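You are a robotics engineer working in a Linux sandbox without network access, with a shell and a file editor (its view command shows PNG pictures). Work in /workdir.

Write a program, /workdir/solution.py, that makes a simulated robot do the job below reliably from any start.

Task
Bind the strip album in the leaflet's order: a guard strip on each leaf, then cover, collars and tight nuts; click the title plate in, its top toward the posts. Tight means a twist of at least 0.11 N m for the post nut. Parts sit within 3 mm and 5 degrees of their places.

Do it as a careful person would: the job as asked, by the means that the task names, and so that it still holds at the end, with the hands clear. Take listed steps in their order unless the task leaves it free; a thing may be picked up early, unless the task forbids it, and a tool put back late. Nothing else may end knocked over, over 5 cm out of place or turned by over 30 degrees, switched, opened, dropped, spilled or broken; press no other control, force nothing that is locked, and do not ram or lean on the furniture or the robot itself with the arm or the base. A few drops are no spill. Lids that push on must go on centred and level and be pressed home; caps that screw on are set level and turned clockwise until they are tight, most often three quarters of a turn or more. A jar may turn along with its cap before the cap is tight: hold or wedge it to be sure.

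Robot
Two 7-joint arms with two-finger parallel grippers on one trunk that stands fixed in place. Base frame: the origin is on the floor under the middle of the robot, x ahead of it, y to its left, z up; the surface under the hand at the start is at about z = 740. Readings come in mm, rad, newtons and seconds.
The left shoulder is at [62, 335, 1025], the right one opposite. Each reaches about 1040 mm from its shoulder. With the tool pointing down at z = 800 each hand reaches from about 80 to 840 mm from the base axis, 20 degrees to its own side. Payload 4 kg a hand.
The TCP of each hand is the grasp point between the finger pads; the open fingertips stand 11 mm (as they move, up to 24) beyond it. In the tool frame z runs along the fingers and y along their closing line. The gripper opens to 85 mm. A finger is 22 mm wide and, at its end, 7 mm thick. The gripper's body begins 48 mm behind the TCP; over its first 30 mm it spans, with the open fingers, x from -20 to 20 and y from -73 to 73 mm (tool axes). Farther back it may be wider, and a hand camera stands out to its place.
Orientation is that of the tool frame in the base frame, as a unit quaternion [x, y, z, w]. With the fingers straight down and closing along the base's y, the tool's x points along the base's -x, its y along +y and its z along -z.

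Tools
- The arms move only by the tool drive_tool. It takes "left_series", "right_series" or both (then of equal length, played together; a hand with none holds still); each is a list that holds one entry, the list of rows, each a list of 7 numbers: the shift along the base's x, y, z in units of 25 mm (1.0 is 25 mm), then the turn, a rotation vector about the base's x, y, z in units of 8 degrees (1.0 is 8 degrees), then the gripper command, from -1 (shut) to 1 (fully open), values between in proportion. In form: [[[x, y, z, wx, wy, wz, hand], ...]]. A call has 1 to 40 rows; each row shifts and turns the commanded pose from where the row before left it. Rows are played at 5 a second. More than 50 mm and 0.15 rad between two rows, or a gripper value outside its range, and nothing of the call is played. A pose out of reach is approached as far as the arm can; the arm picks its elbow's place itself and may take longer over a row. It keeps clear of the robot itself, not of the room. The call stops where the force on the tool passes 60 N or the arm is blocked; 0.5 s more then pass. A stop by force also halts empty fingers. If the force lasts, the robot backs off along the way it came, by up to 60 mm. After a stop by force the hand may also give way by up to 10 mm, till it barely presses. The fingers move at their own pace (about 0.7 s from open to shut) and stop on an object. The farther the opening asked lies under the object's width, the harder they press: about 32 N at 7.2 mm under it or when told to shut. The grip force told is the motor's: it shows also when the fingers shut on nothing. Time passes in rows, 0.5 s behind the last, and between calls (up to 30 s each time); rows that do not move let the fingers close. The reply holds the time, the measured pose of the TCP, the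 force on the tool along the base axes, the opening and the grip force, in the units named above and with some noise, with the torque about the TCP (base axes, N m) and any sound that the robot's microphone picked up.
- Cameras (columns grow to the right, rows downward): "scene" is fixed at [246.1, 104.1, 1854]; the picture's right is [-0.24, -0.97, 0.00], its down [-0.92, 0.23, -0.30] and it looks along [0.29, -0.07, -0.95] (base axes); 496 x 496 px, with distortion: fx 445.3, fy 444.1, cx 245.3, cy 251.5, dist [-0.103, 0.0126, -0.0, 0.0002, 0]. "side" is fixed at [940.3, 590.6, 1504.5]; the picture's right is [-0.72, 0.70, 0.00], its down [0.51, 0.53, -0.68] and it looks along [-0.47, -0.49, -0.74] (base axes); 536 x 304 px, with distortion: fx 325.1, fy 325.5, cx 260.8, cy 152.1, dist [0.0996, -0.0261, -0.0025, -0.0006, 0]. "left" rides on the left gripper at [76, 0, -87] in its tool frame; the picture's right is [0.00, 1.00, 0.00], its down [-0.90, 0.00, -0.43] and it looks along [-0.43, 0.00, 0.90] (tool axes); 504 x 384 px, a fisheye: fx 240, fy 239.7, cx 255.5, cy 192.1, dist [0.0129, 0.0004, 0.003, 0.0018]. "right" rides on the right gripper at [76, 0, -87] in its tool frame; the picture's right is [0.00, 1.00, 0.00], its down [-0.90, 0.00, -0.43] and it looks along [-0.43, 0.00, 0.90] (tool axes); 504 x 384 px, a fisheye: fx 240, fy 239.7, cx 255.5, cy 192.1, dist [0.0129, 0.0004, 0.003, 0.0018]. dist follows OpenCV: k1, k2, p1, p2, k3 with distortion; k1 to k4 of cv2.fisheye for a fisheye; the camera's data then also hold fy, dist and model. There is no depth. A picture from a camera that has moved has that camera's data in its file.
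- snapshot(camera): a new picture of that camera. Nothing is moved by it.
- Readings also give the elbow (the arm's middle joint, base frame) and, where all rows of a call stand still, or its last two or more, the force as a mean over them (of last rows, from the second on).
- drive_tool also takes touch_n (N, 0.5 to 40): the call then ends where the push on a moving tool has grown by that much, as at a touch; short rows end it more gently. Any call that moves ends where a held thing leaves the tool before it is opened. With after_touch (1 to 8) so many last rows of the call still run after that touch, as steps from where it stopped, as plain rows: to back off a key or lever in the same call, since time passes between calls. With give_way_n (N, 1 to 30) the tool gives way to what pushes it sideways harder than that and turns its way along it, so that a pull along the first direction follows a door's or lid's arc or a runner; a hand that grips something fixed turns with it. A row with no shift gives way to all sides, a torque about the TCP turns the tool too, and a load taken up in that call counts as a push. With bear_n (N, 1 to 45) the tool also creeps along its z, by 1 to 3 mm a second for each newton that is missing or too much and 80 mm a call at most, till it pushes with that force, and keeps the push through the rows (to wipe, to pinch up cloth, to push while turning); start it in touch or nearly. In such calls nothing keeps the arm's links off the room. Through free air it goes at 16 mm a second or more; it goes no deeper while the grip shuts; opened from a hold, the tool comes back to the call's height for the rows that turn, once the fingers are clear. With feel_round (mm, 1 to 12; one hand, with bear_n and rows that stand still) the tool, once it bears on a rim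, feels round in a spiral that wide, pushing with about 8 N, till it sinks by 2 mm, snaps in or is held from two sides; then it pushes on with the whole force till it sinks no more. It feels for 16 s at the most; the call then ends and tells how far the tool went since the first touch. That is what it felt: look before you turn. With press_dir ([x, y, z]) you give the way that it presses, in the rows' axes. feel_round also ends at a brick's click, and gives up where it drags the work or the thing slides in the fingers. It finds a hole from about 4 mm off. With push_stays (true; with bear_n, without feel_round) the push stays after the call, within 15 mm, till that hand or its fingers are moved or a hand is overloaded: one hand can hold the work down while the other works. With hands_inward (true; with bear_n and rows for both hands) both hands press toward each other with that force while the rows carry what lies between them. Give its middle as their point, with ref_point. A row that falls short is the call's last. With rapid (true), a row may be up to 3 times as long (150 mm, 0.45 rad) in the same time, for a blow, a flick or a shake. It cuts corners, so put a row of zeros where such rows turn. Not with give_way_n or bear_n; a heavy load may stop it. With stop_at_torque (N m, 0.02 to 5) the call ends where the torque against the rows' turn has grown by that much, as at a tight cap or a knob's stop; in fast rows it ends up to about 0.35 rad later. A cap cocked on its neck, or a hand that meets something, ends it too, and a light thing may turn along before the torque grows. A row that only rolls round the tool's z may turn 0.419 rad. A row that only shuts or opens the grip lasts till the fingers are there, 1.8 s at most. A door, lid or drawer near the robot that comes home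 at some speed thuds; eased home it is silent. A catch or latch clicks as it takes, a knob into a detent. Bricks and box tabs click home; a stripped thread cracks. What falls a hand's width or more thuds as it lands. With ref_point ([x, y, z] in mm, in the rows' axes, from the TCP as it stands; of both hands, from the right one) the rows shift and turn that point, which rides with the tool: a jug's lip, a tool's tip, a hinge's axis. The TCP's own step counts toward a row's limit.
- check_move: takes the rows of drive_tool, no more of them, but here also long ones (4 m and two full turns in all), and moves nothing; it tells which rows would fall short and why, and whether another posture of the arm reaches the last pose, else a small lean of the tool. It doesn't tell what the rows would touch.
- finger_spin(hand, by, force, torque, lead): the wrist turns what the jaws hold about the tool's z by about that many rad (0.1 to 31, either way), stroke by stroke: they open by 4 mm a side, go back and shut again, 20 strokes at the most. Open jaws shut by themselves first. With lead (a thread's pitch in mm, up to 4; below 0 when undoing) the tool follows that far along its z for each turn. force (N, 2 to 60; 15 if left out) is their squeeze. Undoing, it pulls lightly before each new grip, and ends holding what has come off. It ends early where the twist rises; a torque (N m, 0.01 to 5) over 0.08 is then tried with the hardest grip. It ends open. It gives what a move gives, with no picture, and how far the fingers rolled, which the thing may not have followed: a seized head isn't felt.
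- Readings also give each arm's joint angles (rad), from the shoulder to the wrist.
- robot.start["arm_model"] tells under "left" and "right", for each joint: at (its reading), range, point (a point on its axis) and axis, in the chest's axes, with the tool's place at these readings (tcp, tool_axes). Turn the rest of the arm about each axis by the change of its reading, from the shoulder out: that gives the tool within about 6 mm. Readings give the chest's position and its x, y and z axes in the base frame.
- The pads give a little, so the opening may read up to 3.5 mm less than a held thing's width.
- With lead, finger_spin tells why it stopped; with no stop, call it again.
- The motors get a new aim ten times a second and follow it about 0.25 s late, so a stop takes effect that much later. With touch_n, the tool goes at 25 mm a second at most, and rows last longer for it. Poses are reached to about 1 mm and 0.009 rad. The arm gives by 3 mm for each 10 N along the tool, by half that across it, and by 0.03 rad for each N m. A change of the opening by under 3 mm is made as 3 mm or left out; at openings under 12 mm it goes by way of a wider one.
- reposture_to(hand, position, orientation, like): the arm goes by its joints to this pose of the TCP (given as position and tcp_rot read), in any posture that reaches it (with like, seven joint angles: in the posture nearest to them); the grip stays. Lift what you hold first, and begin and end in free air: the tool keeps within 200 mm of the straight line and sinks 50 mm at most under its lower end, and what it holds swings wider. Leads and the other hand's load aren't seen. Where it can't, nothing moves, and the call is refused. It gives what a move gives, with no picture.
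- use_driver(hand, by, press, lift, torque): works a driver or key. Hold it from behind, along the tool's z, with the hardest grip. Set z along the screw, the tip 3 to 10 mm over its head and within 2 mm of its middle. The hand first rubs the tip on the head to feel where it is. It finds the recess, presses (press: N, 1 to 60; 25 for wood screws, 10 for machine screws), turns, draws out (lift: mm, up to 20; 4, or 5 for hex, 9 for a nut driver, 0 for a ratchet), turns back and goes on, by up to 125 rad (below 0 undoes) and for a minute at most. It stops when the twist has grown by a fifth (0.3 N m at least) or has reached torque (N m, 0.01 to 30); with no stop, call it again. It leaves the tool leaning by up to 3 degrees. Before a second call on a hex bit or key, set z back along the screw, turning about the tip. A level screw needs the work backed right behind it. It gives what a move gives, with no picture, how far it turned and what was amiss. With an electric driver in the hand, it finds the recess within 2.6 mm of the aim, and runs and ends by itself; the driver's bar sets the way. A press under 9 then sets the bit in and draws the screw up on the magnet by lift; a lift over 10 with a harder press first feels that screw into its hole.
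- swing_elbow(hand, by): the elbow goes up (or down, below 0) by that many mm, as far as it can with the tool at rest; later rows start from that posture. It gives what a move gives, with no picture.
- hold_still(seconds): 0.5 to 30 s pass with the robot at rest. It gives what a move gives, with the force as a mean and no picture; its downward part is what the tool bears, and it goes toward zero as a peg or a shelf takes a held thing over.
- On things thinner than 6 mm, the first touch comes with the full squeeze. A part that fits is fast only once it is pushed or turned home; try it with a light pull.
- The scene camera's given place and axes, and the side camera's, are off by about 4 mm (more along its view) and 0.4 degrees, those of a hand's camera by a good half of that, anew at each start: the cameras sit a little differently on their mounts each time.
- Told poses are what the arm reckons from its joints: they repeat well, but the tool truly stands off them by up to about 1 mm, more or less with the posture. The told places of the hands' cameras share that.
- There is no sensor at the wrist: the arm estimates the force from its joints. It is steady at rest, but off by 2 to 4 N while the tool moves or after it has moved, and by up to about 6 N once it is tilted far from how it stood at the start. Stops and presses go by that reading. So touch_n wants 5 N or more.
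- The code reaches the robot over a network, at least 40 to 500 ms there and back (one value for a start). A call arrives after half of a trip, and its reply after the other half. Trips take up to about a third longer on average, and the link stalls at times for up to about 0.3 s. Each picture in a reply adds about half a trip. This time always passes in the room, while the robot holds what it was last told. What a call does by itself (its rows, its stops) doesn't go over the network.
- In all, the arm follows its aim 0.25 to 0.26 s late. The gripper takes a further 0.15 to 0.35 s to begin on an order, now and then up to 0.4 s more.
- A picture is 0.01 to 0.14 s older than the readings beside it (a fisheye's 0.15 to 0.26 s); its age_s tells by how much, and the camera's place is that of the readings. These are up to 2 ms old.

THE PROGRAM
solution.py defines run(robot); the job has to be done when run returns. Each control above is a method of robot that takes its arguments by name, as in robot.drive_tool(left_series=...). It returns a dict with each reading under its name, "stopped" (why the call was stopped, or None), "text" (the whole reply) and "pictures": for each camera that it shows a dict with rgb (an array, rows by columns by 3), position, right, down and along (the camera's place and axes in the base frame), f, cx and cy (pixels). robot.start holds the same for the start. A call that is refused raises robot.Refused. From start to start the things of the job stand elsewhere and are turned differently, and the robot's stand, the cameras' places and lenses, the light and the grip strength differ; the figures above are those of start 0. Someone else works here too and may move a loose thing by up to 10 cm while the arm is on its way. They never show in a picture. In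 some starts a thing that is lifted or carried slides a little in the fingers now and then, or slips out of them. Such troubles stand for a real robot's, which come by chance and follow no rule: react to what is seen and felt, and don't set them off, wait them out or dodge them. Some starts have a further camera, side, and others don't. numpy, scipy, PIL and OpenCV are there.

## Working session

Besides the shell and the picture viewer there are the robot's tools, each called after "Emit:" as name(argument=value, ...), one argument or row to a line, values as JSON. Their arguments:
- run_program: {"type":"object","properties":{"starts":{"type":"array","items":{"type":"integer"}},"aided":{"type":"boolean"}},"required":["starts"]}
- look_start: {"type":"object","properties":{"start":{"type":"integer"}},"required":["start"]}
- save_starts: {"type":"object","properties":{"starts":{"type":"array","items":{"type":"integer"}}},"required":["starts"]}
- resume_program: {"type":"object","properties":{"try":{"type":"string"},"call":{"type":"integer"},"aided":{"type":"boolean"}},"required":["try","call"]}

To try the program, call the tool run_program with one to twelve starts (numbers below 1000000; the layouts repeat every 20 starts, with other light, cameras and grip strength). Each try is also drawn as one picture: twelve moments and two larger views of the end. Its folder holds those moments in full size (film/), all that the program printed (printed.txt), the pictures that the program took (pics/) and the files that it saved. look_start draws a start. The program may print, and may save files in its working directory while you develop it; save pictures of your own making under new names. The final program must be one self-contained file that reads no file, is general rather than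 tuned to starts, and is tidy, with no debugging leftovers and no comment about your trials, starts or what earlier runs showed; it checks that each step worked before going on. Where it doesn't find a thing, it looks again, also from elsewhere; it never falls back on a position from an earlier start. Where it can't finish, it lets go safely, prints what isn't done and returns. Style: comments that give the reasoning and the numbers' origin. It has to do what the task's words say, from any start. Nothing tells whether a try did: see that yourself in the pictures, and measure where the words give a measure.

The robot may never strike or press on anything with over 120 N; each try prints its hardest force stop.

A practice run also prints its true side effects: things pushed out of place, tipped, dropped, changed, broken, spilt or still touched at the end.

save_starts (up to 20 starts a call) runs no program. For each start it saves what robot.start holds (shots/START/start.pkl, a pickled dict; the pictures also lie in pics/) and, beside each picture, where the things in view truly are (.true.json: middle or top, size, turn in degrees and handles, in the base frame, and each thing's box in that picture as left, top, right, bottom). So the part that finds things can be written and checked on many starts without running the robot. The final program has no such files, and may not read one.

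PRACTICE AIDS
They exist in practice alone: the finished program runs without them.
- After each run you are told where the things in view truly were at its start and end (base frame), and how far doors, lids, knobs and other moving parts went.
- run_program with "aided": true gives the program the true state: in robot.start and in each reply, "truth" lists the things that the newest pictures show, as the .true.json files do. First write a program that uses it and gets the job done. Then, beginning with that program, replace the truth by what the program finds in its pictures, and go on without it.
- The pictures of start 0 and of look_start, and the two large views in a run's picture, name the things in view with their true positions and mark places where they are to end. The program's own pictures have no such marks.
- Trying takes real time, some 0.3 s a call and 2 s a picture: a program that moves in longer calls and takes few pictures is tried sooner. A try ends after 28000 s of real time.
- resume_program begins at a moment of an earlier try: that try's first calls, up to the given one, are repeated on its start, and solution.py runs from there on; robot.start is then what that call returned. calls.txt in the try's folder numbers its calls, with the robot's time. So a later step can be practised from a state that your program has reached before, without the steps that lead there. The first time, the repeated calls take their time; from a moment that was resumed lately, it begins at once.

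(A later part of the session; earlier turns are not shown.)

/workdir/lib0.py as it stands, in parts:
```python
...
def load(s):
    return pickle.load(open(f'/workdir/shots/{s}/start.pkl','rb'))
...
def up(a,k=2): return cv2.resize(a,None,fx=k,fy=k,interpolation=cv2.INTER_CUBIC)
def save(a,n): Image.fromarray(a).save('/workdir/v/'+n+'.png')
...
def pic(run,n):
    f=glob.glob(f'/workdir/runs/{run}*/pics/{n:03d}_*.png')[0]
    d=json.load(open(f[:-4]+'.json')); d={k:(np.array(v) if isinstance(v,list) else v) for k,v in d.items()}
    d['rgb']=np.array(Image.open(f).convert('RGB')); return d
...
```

Emit:
run_program(
  starts=[13],
  aided=true,
)

```text
start 13: the program ran to its end; ended at 115 s after 98 calls; force stops 0; side effects: none; picture: runs/005_start13/film.png
truly, at the start (base frame, mm): album back board middle [589.0, 38.0, 773.0], turned -83.0 degrees; yellow album leaf middle [672.0, -163.0, 753.0], turned -93.0 degrees; guard strip middle [421.0, 377.0, 752.0], turned -90.0 degrees; blue album leaf middle [460.0, 198.0, 753.0], turned -85.0 degrees; guard strip middle [466.0, 376.0, 752.0], turned -90.0 degrees; red album leaf middle [585.0, -159.0, 753.0], turned -93.0 degrees; guard strip middle [511.0, 376.0, 752.0], turned -90.0 degrees; green album leaf middle [634.0, 213.0, 753.0], turned -85.0 degrees; guard strip middle [556.0, 376.0, 752.0], turned -90.0 degrees; orange album leaf middle [498.0, -155.0, 753.0], turned -93.0 degrees; guard strip middle [601.0, 376.0, 752.0], turned -90.0 degrees; purple album leaf middle [547.0, 205.0, 753.0], turned -85.0 degrees; guard strip middle [646.0, 376.0, 752.0], turned -90.0 degrees; album cover middle [711.0, -356.0, 753.0], turned -93.0 degrees; post collar middle [409.0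, -3.0, 743.0], turned -115.0 degrees; post collar middle [428.0, -293.0, 743.0], turned -72.0 degrees
truly, at the end (base frame, mm): album back board middle [589.0, 38.0, 773.0], turned -83.0 degrees; yellow album leaf middle [672.0, -163.0, 753.0], turned -93.0 degrees; guard strip middle [421.0, 377.0, 752.0], turned -90.0 degrees; blue album leaf middle [460.0, 198.0, 753.0], turned -85.0 degrees; guard strip middle [466.0, 376.0, 752.0], turned -90.0 degrees; red album leaf middle [585.0, -159.0, 753.0], turned -93.0 degrees; guard strip middle [511.0, 376.0, 752.0], turned -90.0 degrees; green album leaf middle [634.0, 213.0, 753.0], turned -85.0 degrees; guard strip middle [556.0, 376.0, 752.0], turned -90.0 degrees; orange album leaf middle [498.0, -155.0, 753.0], turned -93.0 degrees; guard strip middle [601.0, 376.0, 752.0], turned -90.0 degrees; purple album leaf middle [547.0, 205.0, 753.0], turned -85.0 degrees; guard strip middle [646.0, 376.0, 752.0], turned -90.0 degrees; album cover middle [711.0, -356.0, 753.0], turned -93.0 degrees; post collar middle [409.0, -3.0, 743.0], turned -115.0 degrees; post collar middle [428.0, -293.0, 743.0], turned -72.0 degrees
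] -79.7 err [ 2.1 -0.2  0.7] [-0.25  0.06 -0.07] None
[ 0.  0. -2.] 0.1 cmd [574.4 -49.3 894. ] -79.6 err [ 2.  -0.1  0.2] [-0.26  0.22 -0.17] None
[0. 0. 2.] 0.1 cmd [574.4 -49.3 896. ] -79.5 err [ 2.  -0.2  0.8] [-0.25  0.06 -0.27] None
[ 0.  0. -2.] 0.1 cmd [574.4 -49.3 894. ] -79.4 err [2.  0.  0.1] [-0.25  0.06  0.11] None
[0. 0. 2.] 0.1 cmd [574.4 -49.3 896. ] -79.3 err [ 2.1 -0.2  0.7] [-0.09  0.07  0.01] None
[ 0.  0. -2.] 0.1 cmd [574.4 -49.3 894. ] -79.2 err [2.3 0.1 0.3] [-0.25  0.06 -0.09] None
[0. 0. 2.] 0.1 cmd [574.4 -49.3 896. ] -79.1 err [ 2.2 -0.2  0. ] [-0.09  0.07 -0.19] None
[ 0.  0. -2.] 0.1 cmd [574.4 -49.3 894. ] -79.0 err [ 2.  -0.2 -0.3] [-0.25  0.06 -0.29] None
[0. 0. 0.] 0.6 cmd [574.4 -49.3 894. ] -78.4 err [ 2.1 -0.1  0. ] [-0.25  0.06  0.01] None
[0. 0. 0.] 0.6 cmd [574.4 -49.3 894. ] -77.8 err [ 2.1 -0.1  0. ] [-0.25  0.05 -0.11] None
[0. 0. 0.] 0.6 cmd [574.4 -49.3 894. ] -77.2 err [ 2.1 -0.1  0. ] [-0.25  0.05 -0.21] None
[0. 0. 0.] 0.6 cmd [574.4 -49.3 894. ] -76.6 err [2.1 0.  0. ] [-0.25  0.05 -0.  ] None
[0. 0. 0.] 0.6 cmd [574.4 -49.3 894. ] -76.0 err [2.1 0.  0. ] [-0.25  0.05 -0.1 ] None
[0. 0. 0.] 0.6 cmd [574.4 -49.3 894. ] -75.4 err [2.1 0.  0. ] [-0.25  0.05 -0.22] None
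[0. 0. 0.] 0.6 cmd [574.4 -49.3 894. ] -74.8 err [ 2.   0.  -0.1] [-0.25  0.05 -0.34] None
[0. 0. 0.] 0.6 cmd [574.4 -49.3 894. ] -74.2 err [2.  0.1 0. ] [-0.25  0.05  0.05] None
[0. 0. 0.] 0.6 cmd [574.4 -49.3 894. ] -73.6 err [2.  0.2 0. ] [-0.25  0.05 -0.14] None
[0. 0. 0.] 0.6 cmd [574.4 -49.3 894. ] -73.0 err [2.  0.1 0. ] [-0.25  0.04 -0.17] None
[0.  5.2 0. ] 0 cmd [574.4 -44.1 894. ] -73.0 err [ 2.4  0.1 -0.4] [-0.25  0.04 -0.17] None
[0.  5.2 0. ] 0 cmd [574.4 -38.9 894. ] -73.0 err [1.9 0.4 0.2] [-0.25  0.04 -0.17] None
[0.  5.2 0. ] 0 cmd [574.4 -33.7 894. ] -73.0 err [ 1.5  0.4 -0.2] [-0.25  0.04 -0.17] None
[0.  5.2 0. ] 0 cmd [574.4 -28.5 894. ] -73.0 err [ 1.9 -0.  -0.2] [-0.25  0.04 -0.17] None
[0.  5.2 0. ] 0 cmd [574.4 -23.3 894. ] -73.0 err [ 2.  -0.1 -0.4] [-0.25  0.04 -0.17] None
[0.  5.2 0. ] 0 cmd [574.4 -18.1 894. ] -73.0 err [ 2.4 -0.   0.2] [-0.25  0.04 -0.17] None
[0.  5.2 0. ] 0 cmd [574.4 -12.9 894. ] -73.0 err [ 2.   0.6 -0.2] [-0.25  0.04 -0.17] None
[0.  5.2 0. ] 0 cmd [574.4  -7.7 894. ] -73.0 err [1.8 0.1 0.1] [-0.25  0.04 -0.17] None
[0.  5.2 0. ] 0 cmd [574.4  -2.5 894. ] -73.0 err [1.6 0.1 0.5] [-0.25  0.04 -0.17] None
[0.  5.2 0. ] 0 cmd [574.4   2.7 894. ] -73.0 err [ 2.2  0.1 -0.3] [-0.25  0.04 -0.17] None
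```

```bash
cd /workdir; cat runs/005_start13/printed.txt | cut -c1-220
```

```text
[0. 0. 0.] 0 cmd [533.7 -99.5 994. ] 0 err [ 0.   0.  -0.1] [-0.11 -0.11  0.  ] None
[  20.3   50.2 -100. ] -80 cmd [554.  -49.3 894. ] -80 err [-0.1  0.2  0. ] [-0.26  0.22  0.23] None
[1.2 0.  0. ] 0 cmd [555.2 -49.3 894. ] -80 err [-0.2  0.   0.1] [-0.25  0.06  0.23] None
[1.2 0.  0. ] 0 cmd [556.4 -49.3 894. ] -80 err [-0.  -0.2  0.1] [-0.25  0.06  0.23] None
[1.2 0.  0. ] 0 cmd [557.6 -49.3 894. ] -80 err [-0.2 -0.1 -0.1] [-0.25  0.06  0.23] None
[1.2 0.  0. ] 0 cmd [558.8 -49.3 894. ] -80 err [ 0.5 -0.3  0.3] [-0.25  0.06  0.23] None
[1.2 0.  0. ] 0 cmd [560.  -49.3 894. ] -80 err [-0.  -0.2  0.1] [-0.25  0.06  0.23] None
[1.2 0.  0. ] 0 cmd [561.2 -49.3 894. ] -80 err [-0.1 -0.4  0.1] [-0.25  0.06  0.23] None
[1.2 0.  0. ] 0 cmd [562.4 -49.3 894. ] -80 err [ 0.3 -0.2  0.4] [-0.26  0.22  0.23] None
[1.2 0.  0. ] 0 cmd [563.6 -49.3 894. ] -80 err [0.1 0.1 0.1] [-0.26  0.22  0.23] None
[1.2 0.  0. ] 0 cmd [564.8 -49.3 894. ] -80 err [-0.2 -0.2  0.1] [-0.26  0.22  0.23] None
[1.2 0.  0. ] 0 cmd [566.  -49.3 894. ] -80 err [-0.3 -0.3 -0.2] [-0.26  0.22  0.23] None
[1.2 0.  0. ] 0 cmd [567.2 -49.3 894. ] -80 err [0.5 0.1 0.4] [-0.25  0.06  0.23] None
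[1.2 0.  0. ] 0 cmd [568.4 -49.3 894. ] -80 err [ 0.1 -0.2  0.1] [-0.25  0.06  0.23] None
[0.1 0.  0. ] 0 cmd [568.5 -49.3 894. ] -80 err [-0.1 -0.2  0.2] [-0.25  0.06  0.23] None
[0.1 0.  0. ] 0 cmd [568.6 -49.3 894. ] -80 err [-0.2 -0.2  0.2] [-0.25  0.06  0.23] None
[0.1 0.  0. ] 0 cmd [568.7 -49.3 894. ] -80 err [-0.3 -0.2  0.2] [-0.25  0.06  0.23] None
[0.1 0.  0. ] 0 cmd [568.8 -49.3 894. ] -80 err [-0.4 -0.2  0.2] [-0.25  0.06  0.23] None
[0.1 0.  0. ] 0 cmd [568.9 -49.3 894. ] -80 err [-0.5 -0.2  0.2] [-0.25  0.06  0.23] None
[0.1 0.  0. ] 0 cmd [569.  -49.3 894. ] -80 err [-0.6 -0.2  0.2] [-0.25  0.06  0.23] None
[0.1 0.  0. ] 0 cmd [569.1 -49.3 894. ] -80 err [ 0.3 -0.3  0.3] [-0.25  0.06  0.23] None
[0.1 0.  0. ] 0 cmd [569.2 -49.3 894. ] -80 err [ 0.2 -0.3  0.3] [-0.25  0.06  0.23] None
[0.1 0.  0. ] 0 cmd [569.3 -49.3 894. ] -80 err [ 0.1 -0.3  0.3] [-0.25  0.06  0.23] None
[0.1 0.  0. ] 0 cmd [569.4 -49.3 894. ] -80 err [-0.  -0.3  0.3] [-0.25  0.06  0.23] None
[0.1 0.  0. ] 0 cmd [569.5 -49.3 894. ] -80 err [-0.1 -0.3  0.3] [-0.25  0.06  0.23] None
[0.1 0.  0. ] 0 cmd [569.6 -49.3 894. ] -80 err [-0.2 -0.3  0.3] [-0.25  0.06  0.23] None
[-0.1  0.   0. ] 0 cmd [569.5 -49.3 894. ] -80 err [-0.1 -0.3  0.3] [-0.25  0.06  0.23] None
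[-0.1  0.   0. ] 0 cmd [569.4 -49.3 894. ] -80 err [-0.  -0.3  0.3] [-0.25  0.06  0.23] None
[-0.1  0.   0. ] 0 cmd [569.3 -49.3 894. ] -80 err [ 0.1 -0.3  0.3] [-0.25  0.06  0.23] None
[-0.1  0.   0. ] 0 cmd [569.2 -49.3 894. ] -80 err [ 0.2 -0.3  0.3] [-0.25  0.06  0.23] None
[-0.1  0.   0. ] 0 cmd [569.1 -49.3 894. ] -80 err [ 0.3 -0.3  0.3] [-0.25  0.06  0.23] None
[-0.1  0.   0. ] 0 cmd [569.  -49.3 894. ] -80 err [ 0.4 -0.3  0.3] [-0.25  0.06  0.23] None
[-0.1  0.   0. ] 0 cmd [568.9 -49.3 894. ] -80 err [ 0.5 -0.3  0.3] [-0.25  0.06  0.23] None
[-0.1  0.   0. ] 0 cmd [568.8 -49.3 894. ] -80 err [ 0.6 -0.3  0.3] [-0.25  0.06  0.23] None
[-0.1  0.   0. ] 0 cmd [568.7 -49.3 894. ] -80 err [-0.3  0.   0.4] [-0.25  0.06  0.23] None
[-0.1  0.   0. ] 0 cmd [568.6 -49.3 894. ] -80 err [-0.2  0.   0.3] [-0.25  0.06  0.23] None
[-0.1  0.   0. ] 0 cmd [568.5 -49.3 894. ] -80 err [-0.1  0.   0.3] [-0.25  0.06  0.23] None
[-0.1  0.   0. ] 0 cmd [568.4 -49.3 894. ] -80 err [-0.   0.   0.3] [-0.25  0.06  0.23] None
[0.2 0.  2. ] 0 cmd [568.6 -49.3 896. ] -80 err [-0.3 -0.1  0.4] [-0.25  0.06  0.23] None
[ 0.2  0.  -2. ] 0 cmd [568.8 -49.3 894. ] -80 err [-0.4 -0.2  0. ] [-0.26  0.22  0.23] None
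[0.2 0.  2. ] 0 cmd [569.  -49.3 896. ] -80 err [-0.   0.1  0.1] [-0.25  0.06  0.23] None
[ 0.2  0.  -2. ] 0 cmd [569.2 -49.3 894. ] -80 err [-0.1  0.1  0.1] [-0.26  0.22  0.23] None
[0.2 0.  2. ] 0 cmd [569.4 -49.3 896. ] -80 err [-0.2 -0.1  0.4] [-0.25  0.06  0.23] None
[ 0.2  0.  -2. ] 0 cmd [569.6 -49.3 894. ] -80 err [ 0.5 -0.1  0.2] [-0.26  0.22  0.23] None
[0.2 0.  2. ] 0 cmd [569.8 -49.3 896. ] -80 err [ 0.4 -0.2  0.5] [-0.25  0.06  0.23] None
[ 0.2  0.  -2. ] 0 cmd [570.  -49.3 894. ] -80 err [-0.  -0.3 -0.1] [-0.26  0.22  0.23] None
[0.2 0.  2. ] 0 cmd [570.2 -49.3 896. ] -80 err [-0.3 -0.1  0.5] [-0.25  0.06  0.23] None
[ 0.2  0.  -2. ] 0 cmd [570.4 -49.3 894. ] -80 err [-0.4 -0.3  0.1] [-0.26  0.22  0.23] None
[0.2 0.  8. ] 0 cmd [570.6 -49.3 902. ] -80 err [-0.4 -0.1 -0.1] [-0.25  0.06  0.23] None
[ 0.2  0.  -8. ] 0 cmd [570.8 -49.3 894. ] -80 err [-0.4 -0.1  0.1] [-0.26  0.22  0.23] None
[0.2 0.  8. ] 0 cmd [571.  -49.3 902. ] -80 err [-0.3 -0.2  0.4] [-0.25  0.06  0.23] None
[ 0.2  0.  -8. ] 0 cmd [571.2 -49.3 894. ] -80 err [-0.   0.   0.2] [-0.25  0.06  0.23] None
[0.2 0.  8. ] 0 cmd [571.4 -49.3 902. ] -80 err [-0.3 -0.1  0. ] [-0.25  0.06  0.23] None
[ 0.2  0.  -8. ] 0 cmd [571.6 -49.3 894. ] -80 err [-0.   0.   0.1] [-0.26  0.22  0.23] None
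[0.2 0.  8. ] 0 cmd [571.8 -49.3 902. ] -80 err [-0.4 -0.2  0.6] [-0.25  0.06  0.23] None
[ 0.2  0.  -8. ] 0 cmd [572.  -49.3 894. ] -80 err [0.1 0.  0.2] [-0.26  0.22  0.23] None
[0.2 0.  8. ] 0 cmd [572.2 -49.3 902. ] -80 err [-0.4 -0.2  0.5] [-0.25  0.06  0.23] None
[ 0.2  0.  -8. ] 0 cmd [572.4 -49.3 894. ] -80 err [ 0.2 -0.1  0.4] [-0.26  0.22  0.23] None
[0.2 0.  4. ] 0 cmd [572.6 -49.3 898. ] -80 err [ 0.6 -0.3  0. ] [-0.25  0.06  0.23] None
[ 0.2  0.  -4. ] 0 cmd [572.8 -49.3 894. ] -80 err [ 0.6 -0.1  0.4] [-0.25  0.06  0.23] None
[0.2 0.  4. ] 0 cmd [573.  -49.3 898. ] -80 err [ 0.6 -0.2 -0.1] [-0.25  0.06  0.23] None
[ 0.2  0.  -4. ] 0 cmd [573.2 -49.3 894. ] -80 err [ 0.4 -0.1  0.2] [-0.25  0.06  0.23] None
[0.2 0.  4. ] 0 cmd [573.4 -49.3 898. ] -80 err [ 0.6 -0.3 -0.3] [-0.25  0.06  0.23] None
[ 0.2  0.  -4. ] 0 cmd [573.6 -49.3 894. ] -80 err [0.7 0.  0. ] [-0.26  0.22  0.23] None
[0.2 0.  4. ] 0 cmd [573.8 -49.3 898. ] -80 err [ 0.9 -0.1  0.2] [-0.25  0.06  0.23] None
[ 0.2  0.  -4. ] 0 cmd [574.  -49.3 894. ] -80 err [ 2.   0.  -0.1] [-0.25  0.06  0.23] None
[0.2 0.  4. ] 0 cmd [574.2 -49.3 898. ] -80 err [ 1.7 -0.1 -0.3] [-0.25  0.06  0.23] None
[ 0.2  0.  -4. ] 0 cmd [574.4 -49.3 894. ] -80 err [2.1 0.  0.1] [-0.26  0.22  0.23] None
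[0. 0. 2.] 0.1 cmd [574.4 -49.3 896. ] -79.9 err [ 2.2 -0.2  0.6] [-0.25  0.06  0.13] None
[ 0.  0. -2.] 0.1 cmd [574.4 -49.3 894. ] -79.8 err [ 1.9 -0.1  0.1] [-0.26  0.22  0.03] None
[0. 0. 2.] 0.1 cmd [574.4 -49.3 896. ] -79.7 err [ 2.1 -0.2  0.7] [-0.25  0.06 -0.07] None
[ 0.  0. -2.] 0.1 cmd [574.4 -49.3 894. ] -79.6 err [ 2.  -0.1  0.2] [-0.26  0.22 -0.17] None
[0. 0. 2.] 0.1 cmd [574.4 -49.3 896. ] -79.5 err [ 2.  -0.2  0.8] [-0.25  0.06 -0.27] None
[ 0.  0. -2.] 0.1 cmd [574.4 -49.3 894. ] -79.4 err [2.  0.  0.1] [-0.25  0.06  0.11] None
[0. 0. 2.] 0.1 cmd [574.4 -49.3 896. ] -79.3 err [ 2.1 -0.2  0.7] [-0.09  0.07  0.01] None
[ 0.  0. -2.] 0.1 cmd [574.4 -49.3 894. ] -79.2 err [2.3 0.1 0.3] [-0.25  0.06 -0.09] None
[0. 0. 2.] 0.1 cmd [574.4 -49.3 896. ] -79.1 err [ 2.2 -0.2  0. ] [-0.09  0.07 -0.19] None
[ 0.  0. -2.] 0.1 cmd [574.4 -49.3 894. ] -79.0 err [ 2.  -0.2 -0.3] [-0.25  0.06 -0.29] None
[0. 0. 0.] 0.6 cmd [574.4 -49.3 894. ] -78.4 err [ 2.1 -0.1  0. ] [-0.25  0.06  0.01] None
[0. 0. 0.] 0.6 cmd [574.4 -49.3 894. ] -77.8 err [ 2.1 -0.1  0. ] [-0.25  0.05 -0.11] None
[0. 0. 0.] 0.6 cmd [574.4 -49.3 894. ] -77.2 err [ 2.1 -0.1  0. ] [-0.25  0.05 -0.21] None
[0. 0. 0.] 0.6 cmd [574.4 -49.3 894. ] -76.6 err [2.1 0.  0. ] [-0.25  0.05 -0.  ] None
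[0. 0. 0.] 0.6 cmd [574.4 -49.3 894. ] -76.0 err [2.1 0.  0. ] [-0.25  0.05 -0.1 ] None
[0. 0. 0.] 0.6 cmd [574.4 -49.3 894. ] -75.4 err [2.1 0.  0. ] [-0.25  0.05 -0.22] None
[0. 0. 0.] 0.6 cmd [574.4 -49.3 894. ] -74.8 err [ 2.   0.  -0.1] [-0.25  0.05 -0.34] None
[0. 0. 0.] 0.6 cmd [574.4 -49.3 894. ] -74.2 err [2.  0.1 0. ] [-0.25  0.05  0.05] None
[0. 0. 0.] 0.6 cmd [574.4 -49.3 894. ] -73.6 err [2.  0.2 0. ] [-0.25  0.05 -0.14] None
[0. 0. 0.] 0.6 cmd [574.4 -49.3 894. ] -73.0 err [2.  0.1 0. ] [-0.25  0.04 -0.17] None
[0.  5.2 0. ] 0 cmd [574.4 -44.1 894. ] -73.0 err [ 2.4  0.1 -0.4] [-0.25  0.04 -0.17] None
[0.  5.2 0. ] 0 cmd [574.4 -38.9 894. ] -73.0 err [1.9 0.4 0.2] [-0.25  0.04 -0.17] None
[0.  5.2 0. ] 0 cmd [574.4 -33.7 894. ] -73.0 err [ 1.5  0.4 -0.2] [-0.25  0.04 -0.17] None
[0.  5.2 0. ] 0 cmd [574.4 -28.5 894. ] -73.0 err [ 1.9 -0.  -0.2] [-0.25  0.04 -0.17] None
[0.  5.2 0. ] 0 cmd [574.4 -23.3 894. ] -73.0 err [ 2.  -0.1 -0.4] [-0.25  0.04 -0.17] None
[0.  5.2 0. ] 0 cmd [574.4 -18.1 894. ] -73.0 err [ 2.4 -0.   0.2] [-0.25  0.04 -0.17] None
[0.  5.2 0. ] 0 cmd [574.4 -12.9 894. ] -73.0 err [ 2.   0.6 -0.2] [-0.25  0.04 -0.17] None
[0.  5.2 0. ] 0 cmd [574.4  -7.7 894. ] -73.0 err [1.8 0.1 0.1] [-0.25  0.04 -0.17] None
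[0.  5.2 0. ] 0 cmd [574.4  -2.5 894. ] -73.0 err [1.6 0.1 0.5] [-0.25  0.04 -0.17] None
[0.  5.2 0. ] 0 cmd [574.4   2.7 894. ] -73.0 err [ 2.2  0.1 -0.3] [-0.25  0.04 -0.17] None
```

```bash
mkdir -p /workdir/src; cd /workdir/src; cat > a_geo.py <<'E'
"""Binds the strip album: leaves and guard strips, cover, title plate, collars and nuts."""
import itertools

import cv2
import numpy as np
from scipy.optimize import linear_sum_assignment
from scipy.spatial.transform import Rotation

# Lengths are in mm and angles in degrees. A pose is a 4 x 4 matrix in the base frame.
TABLE = 740.0
RAIL = 10.0
BOARD = (150.0, 60.0, 8.0)
POSTS = ((-50.0, 20.0), (50.0, 20.0))
POST_R, POST_TOP = 2.5, 65.5
HOLE_R = 3.2
UP = np.array([0.0, 0.0, 1.0])


# ---------------------------------------------------------------- poses

def pose(x=0.0, y=0.0, z=0.0, yaw=0.0):
    return twist([x, y, z, 0, 0, yaw])


def twist(six):
    """The pose given by a shift and a rotation vector."""
    out = np.eye(4)
    out[:3, :3] = cv2.Rodrigues(np.radians(np.array(six[3:], float)))[0]
    out[:3, 3] = six[:3]
    return out


def untwist(t):
    return np.r_[t[:3, 3], Rotation.from_matrix(t[:3, :3]).as_rotvec(degrees=True)]


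def inv(t):
    return np.linalg.inv(t)


def apply(t, points):
    return np.asarray(points, float) @ t[:3, :3].T + t[:3, 3]


def wrap(angle):
    return (angle + 180.0) % 360.0 - 180.0


def yaw_of(t):
    """Taken from the y axis, which stays level when a part or the tool pitches."""
    return np.degrees(np.arctan2(-t[0, 1], t[1, 1]))


def tilt_of(t):
    return np.degrees(np.arccos(min(1.0, abs(t[2, 2]))))


def at_height(t, z):
    out = t.copy()
    out[2, 3] = z
    return out


def apart(a, b):
    return np.hypot(*(a[:2, 3] - b[:2, 3]))


DOWN = twist([0, 0, 0, 0, 180, 0])
E
cat > b_view.py <<'E'


# ---------------------------------------------------------------- pictures

def reach(gap):
    """How far the fingertips stand beyond the TCP. They swing on 57.5 mm links:
    11 mm when open, 20 at a gap of 56 and 24.5 when nearly shut."""
    return np.sqrt(57.5 ** 2 - (gap / 2 - 5.6) ** 2) - 33.0


class View:
    """A picture with its camera's geometry. For a hand camera also the tool's pose and
    the part of the picture that the gripper fills."""

    def __init__(self, picture, mount=None, fix=np.eye(4), gap=85.0):
        self.rgb = np.asarray(picture["rgb"], np.float32)
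        self.focal = np.array([picture["f"], picture.get("fy", picture["f"])])
        self.centre = np.array([picture["cx"], picture["cy"]])
        self.dist = np.r_[np.asarray(picture.get("dist", []), float), np.zeros(5)]
        self.fisheye = picture.get("model") == "fisheye"
        self.told = np.eye(4)
        axes = np.array([picture["right"], picture["down"], picture["along"]], float).T
        self.told[:3, :3] = Rotation.from_matrix(axes).as_matrix()
        self.told[:3, 3] = picture["position"]
        self.pose = self.told @ fix
        self.blockers = []
        self.clear = np.zeros(self.rgb.shape[:2], np.uint8)
        self.clear[3:-3, 3:-3] = 1
        if mount is not None:
            self.tool = self.told @ inv(mount)
            self._mask_gripper(gap)

    def project(self, points, camera=None):
        c = apply(inv(self.pose if camera is None else camera), points)
        k = self.dist
        if self.fisheye:
            r = np.hypot(c[..., 0], c[..., 1]) + 1e-9
            t = np.arctan2(r, c[..., 2])
            q = t * t
            xy = c[..., :2] * (t * (1 + q * (k[0] + q * (k[1] + q * (k[2] + q * k[3])))) / r)[..., None]
        else:
            a, b = np.moveaxis(np.clip(c[..., :2] / np.maximum(c[..., 2:], 1.0), -1.3, 1.3), -1, 0)
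            q = a * a + b * b
            s = 1 + q * (k[0] + q * (k[1] + q * k[4]))
            xy = np.stack([a * s + 2 * k[2] * a * b + k[3] * (q + 2 * a * a),
                           b * s + 2 * k[3] * a * b + k[2] * (q + 2 * b * b)], -1)
        return xy * self.focal + self.centre

    def _mask_gripper(self, gap):
        rows, cols = self.clear.shape
        v, u = np.mgrid[:rows, :cols]
        self.clear[np.hypot(u - self.centre[0], v - self.centre[1]) > 1.08 * self.focal[0]] = 0
        tip, y = reach(gap), gap / 2
        solids = [[(12, y - .7, tip + 1), (12, y + 8.5, tip + 1), (12, y - .7, tip - 39), (12, y + 20, tip - 39)],
                  [(15, y + 3, tip - 36), (15, y + 39, tip - 41), (15, 76, -56), (15, 60, -80), (15, 12, -80)],
                  [(20, y + 1, tip - 42), (20, y + 16, tip - 42), (20, 6, -80), (20, 22, -80)],
                  [(22, 0, -62), (22, 40, -62), (38, 0, -84), (38, 40, -84)]]
        for solid, side in itertools.product(solids, (1, -1)):
            corners = [(s * a, side * b, c) for a, b, c in solid for s in (1, -1)]
            hull = cv2.convexHull(self.project(apply(self.tool, corners)).round().astype(np.int32))
            cv2.fillConvexPoly(self.clear, hull, 0)

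    def sample(self, uv, image=None, how=cv2.INTER_CUBIC):
        uv = uv.astype(np.float32)
        return cv2.remap(self.rgb if image is None else image, uv[..., 0], uv[..., 1], how)

    def sees(self, points, uv=None):
        """Which points are in the picture and not behind the gripper or a known box."""
        uv = self.project(points) if uv is None else uv
        ok = self.sample(np.atleast_3d(uv.T).T, self.clear, cv2.INTER_NEAREST).reshape(uv.shape[:-1]) > 0
        for where, size in self.blockers:
            ok &= ~behind_box(apply(inv(where), points), apply(inv(where), self.pose[:3, 3]), size, 1.2)
        return ok

    def plan(self, where, half, step):
        """The picture redrawn on the x-y plane of a pose (rows along its y), and where that is valid."""
        nx, ny = (int(round(h / step)) for h in half)
        y, x = np.mgrid[-ny:ny + 1, -nx:nx + 1] * float(step)
        points = apply(where, np.dstack([x, y, 0 * x]))
        uv = self.project(points)
        return np.clip(self.sample(uv), 0, 255), self.sees(points, uv)


def behind_box(points, eye, size, margin):
    """Whether a box that stands centred on z = 0 lies between the points and the eye."""
    high = np.array([size[0] / 2 + margin, size[1] / 2 + margin, size[2]])
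    ray = eye - points + 1e-9
    a, b = (high * (-1, -1, 0) - points) / ray, (high - points) / ray
    leaves = np.maximum(a, b).min(-1)
    return (np.minimum(a, b).max(-1) < leaves) & (leaves > 0)


# ---------------------------------------------------------------- edge models
# An edge model is an array of rows: point (3), outward direction (3), shade.
# Shade is +1 where the outside must be the brighter side, -1 for the darker, 0 for either.

def segment(a, b, outward, shade=0, pitch=3.0):
    a, b = np.array(a, float), np.array(b, float)
    length = np.linalg.norm(b - a)
    count = max(2, int(length / pitch))
    s = np.linspace(1.2, length - 1.2, count)[:, None] / length
    return np.hstack([a + s * (b - a), np.tile([*outward, shade], (count, 1))])


def rectangle(half_x, y0, y1, z, shade=0):
    """Ends are sampled more densely than sides: they alone fix the lengthwise place."""
    return np.vstack([segment((-half_x, y0, z), (half_x, y0, z), (0, -1, 0), shade),
                      segment((-half_x, y1, z), (half_x, y1, z), (0, 1, 0), shade),
                      segment((-half_x, y0, z), (-half_x, y1, z), (-1, 0, 0), shade, 2.0),
                      segment((half_x, y0, z), (half_x, y1, z), (1, 0, 0), shade, 2.0)])


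def ring(x, y, z, radius, shade=0, count=16):
    a = np.arange(count) * 2 * np.pi / count
    out = np.c_[np.cos(a), np.sin(a), 0 * a]
    return np.c_[(x, y, z) + radius * out, out, 0 * a + shade]


def facing(edges, eye):
    """How wide a wall 1 mm high below each edge looks from the eye; negative if it faces away."""
    to_eye = eye - edges[:, :3]
    return (to_eye * edges[:, 3:6]).sum(1) / np.abs(to_eye[:, 2])


def outline(edges, height, eye):
    """A prism's silhouette: the lower edge where the wall faces the eye, else the upper one."""
    out = edges.copy()
    out[facing(edges, eye) > 0, 2] -= height
    return out


def bore(x, y, z, depth, eye, shade=0):
    """A hole's rim, without the side where its wall shows, which blurs into the top face."""
    rim = ring(x, y, z, HOLE_R, shade)
    return rim[-facing(rim, eye) * depth < 0.7]


def flanks(x, y, z0, z1, radius, eye):
    """The two silhouette lines of an upright cylinder."""
    to_eye = np.array([eye[0] - x, eye[1] - y, 0.0])
    far = np.linalg.norm(to_eye)
    if far < 3 * radius:
        return np.zeros((0, 7))
    lean, lines = radius / far, []
    for side in (1, -1):
        out = (lean * to_eye + side * np.sqrt(1 - lean ** 2) * np.cross(UP, to_eye)) / far
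        lines.append(segment((x, y, z0) + radius * out, (x, y, z1) + radius * out, out, 0, 1.5))
    return np.vstack(lines)


# ---------------------------------------------------------------- fitting edge models

def image_edges(view, where, model):
    """The visible rows of a model, their pixels and their outward normals in the picture."""
    edges = model(apply(inv(where), view.pose[:3, 3]))
    points = apply(where, edges[:, :3])
    seen = view.sees(points)
    edges, points = edges[seen], points[seen]
    uv = view.project(points)
    out = view.project(points + 0.05 * edges[:, 3:6] @ where[:3, :3].T) - uv
    along = view.project(points + 0.05 * edges[:, 7:10] @ where[:3, :3].T) - uv
    normal = along[:, ::-1] * (1, -1)
    normal *= (np.sign((normal * out).sum(1)) / (np.linalg.norm(normal, axis=1) + 1e-12))[:, None]
    return edges, uv, normal
E
echo
```

```text
(no output)
```

```bash
cd /workdir/src; python3 - <<'E'
s=open('b_view.py').read()
s=s[:s.index("# ---------------------------------------------------------------- edge models")]
s=s.replace("""        ok = self.sample(np.atleast_3d(uv.T).T, self.clear, cv2.INTER_NEAREST).reshape(uv.shape[:-1]) > 0
""","""        cell = np.clip(uv.round(), 0, np.array(self.clear.shape[::-1]) - 1).astype(int)
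        ok = self.clear[cell[..., 1], cell[..., 0]] > 0
""").replace("""    def sample(self, uv, image=None, how=cv2.INTER_CUBIC):
        uv = uv.astype(np.float32)
        return cv2.remap(self.rgb if image is None else image, uv[..., 0], uv[..., 1], how)
""","""    def sample(self, uv):
        """Colours at an array of pixel places."""
        grid = np.float32(uv).reshape(len(uv), -1, 2)
        return cv2.remap(self.rgb, grid, None, cv2.INTER_CUBIC).reshape(*uv.shape[:-1], 3).clip(0, 255)
""").replace("np.clip(self.sample(uv), 0, 255)","self.sample(uv)")
open('b_view.py','w').write(s.rstrip()+'\n')
E
cat > c_edges.py <<'E'


# ---------------------------------------------------------------- edge models
# A model maps the camera's place in a part's frame to rows of edge samples. Shade is +1
# where the outside must be the brighter side, -1 for the darker and 0 for either.
POINT, OUT, ALONG, SHADE = slice(0, 3), slice(3, 6), slice(6, 9), 9


def segment(a, b, outward, shade=0, pitch=3.0):
    a, b = np.array(a, float), np.array(b, float)
    length = np.linalg.norm(b - a)
    s = np.linspace(1.2, length - 1.2, max(2, int(length / pitch)))[:, None] / length
    return np.hstack([a + s * (b - a), np.tile([*outward, *(b - a) / length, shade], (len(s), 1))])


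def rectangle(half_x, y0, y1, z, shade=0):
    """Ends are sampled more densely than sides: they alone fix the lengthwise place."""
    return np.vstack([segment((-half_x, y0, z), (half_x, y0, z), (0, -1, 0), shade),
                      segment((-half_x, y1, z), (half_x, y1, z), (0, 1, 0), shade),
                      segment((-half_x, y0, z), (-half_x, y1, z), (-1, 0, 0), shade, 1.8),
                      segment((half_x, y0, z), (half_x, y1, z), (1, 0, 0), shade, 1.8)])


def ring(x, y, z, radius, shade=0, count=16):
    a = (np.arange(count) + 0.5) * 2 * np.pi / count
    out = np.c_[np.cos(a), np.sin(a), 0 * a]
    return np.c_[(x, y, z) + radius * out, out, np.cross(UP, out), 0 * a + shade]


def facing(edges, eye):
    """How wide a wall 1 mm high below each edge looks from the eye; negative if it faces away."""
    to_eye = eye - edges[:, POINT]
    return (to_eye * edges[:, OUT]).sum(1) / np.abs(to_eye[:, 2])


def outline(edges, height, eye):
    """A prism's silhouette: the lower edge where the wall faces the eye, else the upper one."""
    out = edges.copy()
    out[facing(edges, eye) > 0, 2] -= height
    return out


def bore(x, y, z, depth, eye, shade=0):
    """A hole's rim, without the side where its wall shows and blurs into the top face."""
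    rim = ring(x, y, z, HOLE_R, shade, 20)
    return rim[-facing(rim, eye) * depth < 0.9]


def flanks(x, y, z0, z1, radius, eye):
    """The two silhouette lines of an upright cylinder."""
    to_eye = np.array([eye[0] - x, eye[1] - y, 0.0])
    far = np.linalg.norm(to_eye)
    if far < 4 * radius:
        return np.zeros((0, 10))
    lean, lines = radius / far, []
    for side in (1, -1):
        out = (lean * to_eye + side * np.sqrt(1 - lean ** 2) * np.cross(UP, to_eye)) / far
        lines.append(segment((x, y, z0) + radius * out, (x, y, z1) + radius * out, out, 0, 1.8))
    return np.vstack(lines)


# ---------------------------------------------------------------- fitting edge models

class Fit:
    """A fitted pose; support is the share of the visible edge samples that the picture bears out."""

    def __init__(self, where, support, count, fix=None):
        self.pose, self.support, self.count, self.fix = where, support, count, fix


def find_edges(view, camera, where, model, span):
    """Searches span pixels across each visible edge sample. Gives the samples, the pixels
    found, the normals, each edge's polarity, and which searches found anything."""
    edges = model(apply(inv(where), camera[:3, 3]))
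    edges = edges[view.sees(apply(where, edges[:, POINT]))]
    if not len(edges):
        return np.zeros((0, 3)), np.zeros((0, 2)), np.zeros((0, 2)), np.zeros(0), np.zeros(0, bool)
    uv, out, along = (view.project(apply(where, edges[:, POINT] + 0.05 * step), camera)
                      for step in (0, edges[:, OUT], edges[:, ALONG]))
    along = (along - uv) / (np.linalg.norm(along - uv, axis=1)[:, None] + 1e-12)
    normal = along[:, ::-1] * (1, -1)
    normal *= np.sign((normal * (out - uv)).sum(1))[:, None]
    s = np.arange(-span - 1.0, span + 1.01, 0.25)
    line = uv[:, None] + s[:, None] * normal[:, None]
    colour = sum(view.sample(line + k * along[:, None]) for k in (-1.2, 0, 1.2)) / 3
    rise, s = colour[:, 6:] - colour[:, :-6], s[3:-3]
    polarity = np.sign(rise @ (0.2, 0.7, 0.1))
    # Contrast counts relative to the brightness at that place, so shade does not hide an edge.
    strength = np.linalg.norm(rise, axis=2) / np.sqrt(colour.mean((1, 2)) + 20)[:, None]
    a, b, c = strength[:, :-2], strength[:, 1:-1], strength[:, 2:]
    peak = (b >= a) & (b > c) & (b > 0.9) & (polarity[:, 1:-1] * edges[:, SHADE, None] >= 0)
    best = (peak * b / (1 + (s[1:-1] / span) ** 2)).argmax(1)
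    row = np.arange(len(uv))
    a, b, c = a[row, best], b[row, best], c[row, best]
    offset = s[best + 1] + 0.125 * np.clip((a - c) / (a - 2 * b + c - 1e-9), -1, 1)
    return edges[:, POINT], uv + offset[:, None] * normal, normal, polarity[row, best + 1], peak.any(1)


def fit(views, model, guess, sigma, spans=(4, 3, 2, 1.5), mount_sigma=(0,) * 6):
    """Robust least squares of a model's edges on pictures. sigma tells how far the part may be
    from the guess, along and about its own axes; mount_sigma does so for the camera's mount.
    One more unknown takes up bloom: blur shifts every edge toward its dark side."""
    sigma = np.r_[sigma, mount_sigma, 0.4]
    free, x = np.flatnonzero(sigma), np.zeros(13)

    def residuals(x):
        where, fix = guess @ twist(x[:6]), twist(x[6:12])
        return np.concatenate([((view.project(apply(where, p), view.pose @ fix) - uv) * n).sum(1) - x[12] * sign
                               for view, (p, uv, n, sign, _) in zip(views, found)])

    for span in spans:
        found = [find_edges(v, v.pose @ twist(x[6:12]), guess @ twist(x[:6]), model, span) for v in views]
        ok = np.concatenate([f[4] for f in found])
        if ok.sum() < 6:
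            return Fit(guess, 0.0, len(ok))
        r = residuals(x)
        slope = np.array([(residuals(x + 1e-3 * np.eye(13)[i]) - r) * 1e3 for i in free]).T
        for scale in span * np.array([0.7, 0.5, 0.35, 0.3, 0.3]):
            w = 2.0 * ok / (1 + (r / scale) ** 2) ** 2
            step = np.linalg.solve(slope.T @ (slope * w[:, None]) + np.diag(sigma[free] ** -2.0),
                                   -slope.T @ (w * r) - x[free] / sigma[free] ** 2)
            x[free] += step
            r = r + slope @ step
    good = np.split(ok & (np.abs(r) < 0.7), np.cumsum([len(f[4]) for f in found])[:-1])
    support = min(g.sum() / max(len(g), 8) for g in good)
    return Fit(guess @ twist(x[:6]), support, len(ok), twist(x[6:12]))


def edge_field(view, where, half, step):
    """Edge directions on a plane as doubled-angle vectors, whose length levels off at 1 so
    that an outline counts by how complete it is, not by its contrast."""
    image, valid = view.plan(where, half, step)
    image = cv2.GaussianBlur(image, (0, 0), 0.7)
    gx, gy = (cv2.Sobel(image, cv2.CV_32F, i, 1 - i) / 8 for i in (1, 0))
    power = (gx * gx + gy * gy).sum(2) + 0.3 * (cv2.blur(image.mean(2), (7, 7)) + 20)
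    field = np.dstack([(gx * gx - gy * gy).sum(2), 2 * (gx * gy).sum(2)]) / power[..., None]
    field *= cv2.erode(np.uint8(valid), np.ones((3, 3)))[..., None]
    return cv2.GaussianBlur(field, (0, 0), 0.6)


def match(view, model, top, guess, half, turns, step=1.0, most=1):
    """Tries a level part at every place within half of the guess and at every one of the turns.
    Gives up to most (score, pose) pairs, the best first."""
    edges = model(np.array([0.0, 0.0, 1e6]))
    radius = int(np.hypot(edges[:, 0], edges[:, 1]).max() / step) + 2
    half = np.round(np.broadcast_to(half, 2) / step) * step
    field = edge_field(view, guess @ pose(z=top), half + radius * step, step)
    best = turn = None
    for angle in turns:
        cell = (apply(pose(yaw=angle), edges[:, POINT])[:, :2] / step).round().astype(int) + radius
        doubled = 2 * (np.arctan2(edges[:, 4], edges[:, 3]) + np.radians(angle))
        template = np.zeros((2 * radius + 1, 2 * radius + 1, 2), np.float32)
        np.add.at(template, (cell[:, 1], cell[:, 0]), np.c_[np.cos(doubled), np.sin(doubled)] / len(edges))
        score = cv2.matchTemplate(field, template, cv2.TM_CCORR)
        if best is None:
            best, turn = score, np.full(score.shape, float(angle))
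        turn[score > best] = angle
        best = np.maximum(best, score)
    out = []
    for _ in range(most):
        row, col = np.unravel_index(best.argmax(), best.shape)
        out.append((best[row, col], guess @ pose(col * step - half[0], row * step - half[1], 0, turn[row, col])))
        cv2.circle(best, (int(col), int(row)), int(12 / step), -1.0, -1)
    return out
E
cat > d_parts.py <<'E'


# ---------------------------------------------------------------- the parts
# A part's frame has its origin under its middle, x along it and y toward the posts' side.
# Outlines are drawn 0.2 mm inside the nominal size because the edges are eased.

def leaf_edges(eye):
    body = outline(rectangle(71.8, -27.8, 10.3, 6), 6, eye)
    hinge = outline(rectangle(71.8, 12.5, 27.8, 2), 2, eye)
    return np.vstack([body[body[:, 4] < 0.5], hinge[hinge[:, 4] > -0.5], rectangle(55.3, -22.0, 3.4, 6, -1)]
                     + [bore(x, y, 2, 2, eye) for x, y in POSTS])


def strip_edges(eye):
    return np.vstack([outline(rectangle(71.9, -7.4, 7.4, 4, -1), 0, eye)]
                     + [bore(x, 0, 4, 0, eye, 1) for x, _ in POSTS])


def cover_edges(eye):
    return np.vstack([outline(rectangle(74.8, -28.8, 28.8, 7), 7, eye)]
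                     + [bore(x, y, 7, 7, eye) for x, y in POSTS])


def board_edges(eye):
    return outline(rectangle(74.8, -29.8, 29.8, 7.7, 1), 7.4, eye)


def post_edges(eye, foot):
    """Both posts above a height. The tip is chamfered over its last 1.2 mm."""
    edges = []
    for x, y in POSTS:
        tip = ring(x, y, POST_TOP - 1.2, POST_R, 0, 12)
        slant = facing(tip, eye)
        edges += [flanks(x, y, foot, POST_TOP - 1, POST_R, eye), tip[(slant < 0.02) & (slant > -1)]]
    return np.vstack(edges)
E
cat > ../dev.py <<'E'
import sys; sys.path.insert(0,'/workdir')
from lib0 import *
import glob as _g
for _f in sorted(_g.glob('/workdir/src/[a-y]_*.py')): exec(compile(open(_f).read(),_f,'exec'))
def qpose(p,q):
    t=np.eye(4); t[:3,:3]=Rotation.from_quat(q).as_matrix(); t[:3,3]=p; return t
def mount_of(s,h):
    d=load(s); return inv(qpose(d[h+'_position'],d[h+'_tcp_rot']))@View(d['pictures'][h]).told
def draw(v,items,k=2,mask=True):
    im=v.rgb.astype(np.uint8).copy()
    if mask: im[cv2.morphologyEx(v.clear,cv2.MORPH_GRADIENT,np.ones((2,2)))>0]=(255,0,255)
    im=up(im,k).copy()
    for model,T in items:
        e=model(apply(inv(T),v.pose[:3,3])); P=apply(T,e[:,:3]); ok=v.sees(P)
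        for u in v.project(P[ok]): cv2.circle(im,tuple(((u*k+(k-1)/2)*16).astype(int).tolist()),12,(0,255,255),-1,cv2.LINE_AA,4)
    return im
def fmt(T): return '[%.2f %.2f %.2f yaw %.2f tilt %.2f]'%(*T[:3,3],yaw_of(T),tilt_of(T))
E
cd ..; cat > t1.py <<'E'
from dev import *
import time
m=mount_of(13,'right'); print(untwist(m))
V=[View(pic('003',n),m) for n in (2,4,9,22,25,36)]
mod=lambda e: np.vstack([board_edges(e),post_edges(e,20)])
t=time.time()
for v in V:
    s,T=match(v,board_edges,8,pose(595,30,740,-80),15,range(-10,11,2))[0]
    f=fit([v],mod,T,[5,5,5,0,0,5]); print(s,fmt(T),fmt(f.pose),f.support,f.count)
print(time.time()-t)
f=fit(V,mod,pose(588,38,740,-83),[5,5,.5,0,0,5],(6,5,4,3,2,1.5),[2,2,3,.3,.3,.3]); print(fmt(f.pose),f.support,untwist(f.fix).round(2))
for n in (55,59,61):
    v=View(pic('004',n),m,f.fix); s,T=match(v,leaf_edges,6,pose(590,-150,750,-90),15,range(-10,11,2))[0]
    g=fit([v],leaf_edges,T,[5,5,5,2,2,5]); print(s,fmt(T),fmt(g.pose),g.support,g.count)
save(grid([draw(v,[(leaf_edges,g.pose)],1.5),draw(View(pic('003',9),m,f.fix),[(mod,f.pose)],1.5),draw(View(pic('004',102),m,f.fix,57.4),[],1.5),draw(View(pic('004',108),m,f.fix,14.4),[],1.5)],2),'a')
E
python3 t1.py
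```

```text
[ 76.62804794  -0.77195206 -86.0520561  -20.05874397 -19.9556841
  88.36880954]
0.84587383 [586.72 36.66 740.00 yaw -84.00 tilt 0.00] [587.07 37.85 744.41 yaw -83.59 tilt 0.00] 0.8823529411764706 272
0.7954453 [586.72 36.66 740.00 yaw -84.00 tilt 0.00] [586.92 37.95 744.07 yaw -83.65 tilt 0.00] 0.8296296296296296 270
0.77031547 [586.72 36.66 740.00 yaw -84.00 tilt 0.00] [586.74 37.62 742.98 yaw -83.48 tilt 0.00] 0.9442379182156134 269
0.80044216 [588.69 37.01 740.00 yaw -84.00 tilt 0.00] [587.48 36.83 743.15 yaw -83.70 tilt 0.00] 0.9448529411764706 272
0.57399815 [588.69 37.01 740.00 yaw -84.00 tilt 0.00] [587.45 37.07 743.46 yaw -83.65 tilt 0.00] 0.9465648854961832 262
0.6480958 [588.69 37.01 740.00 yaw -84.00 tilt 0.00] [587.98 36.90 743.12 yaw -83.76 tilt 0.00] 0.8739837398373984 246
0.26780056953430176
[587.59 37.47 740.14 yaw -83.62 tilt 0.00] 0.7888888888888889 [ 0.2  -1.36  3.24 -0.05  0.12 -0.01]
0.7531788 [584.00 -159.00 750.00 yaw -92.00 tilt 0.00] [584.19 -159.88 750.18 yaw -92.84 tilt 0.46] 0.9825783972125436 287
0.72232085 [584.00 -159.00 750.00 yaw -92.00 tilt 0.00] [584.07 -160.00 749.53 yaw -92.88 tilt 0.25] 0.9789473684210527 285
0.6561569 [584.00 -160.00 750.00 yaw -94.00 tilt 0.00] [584.14 -159.76 749.82 yaw -92.94 tilt 0.20] 0.9669117647058824 272  File "<stdin>", line 9
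    ""","""    def sample(self, uv):
        ^^^^^^^^^^^^^^^^^^^^^^^^^^^^
SyntaxError: invalid syntax. Perhaps you forgot a comma?
```

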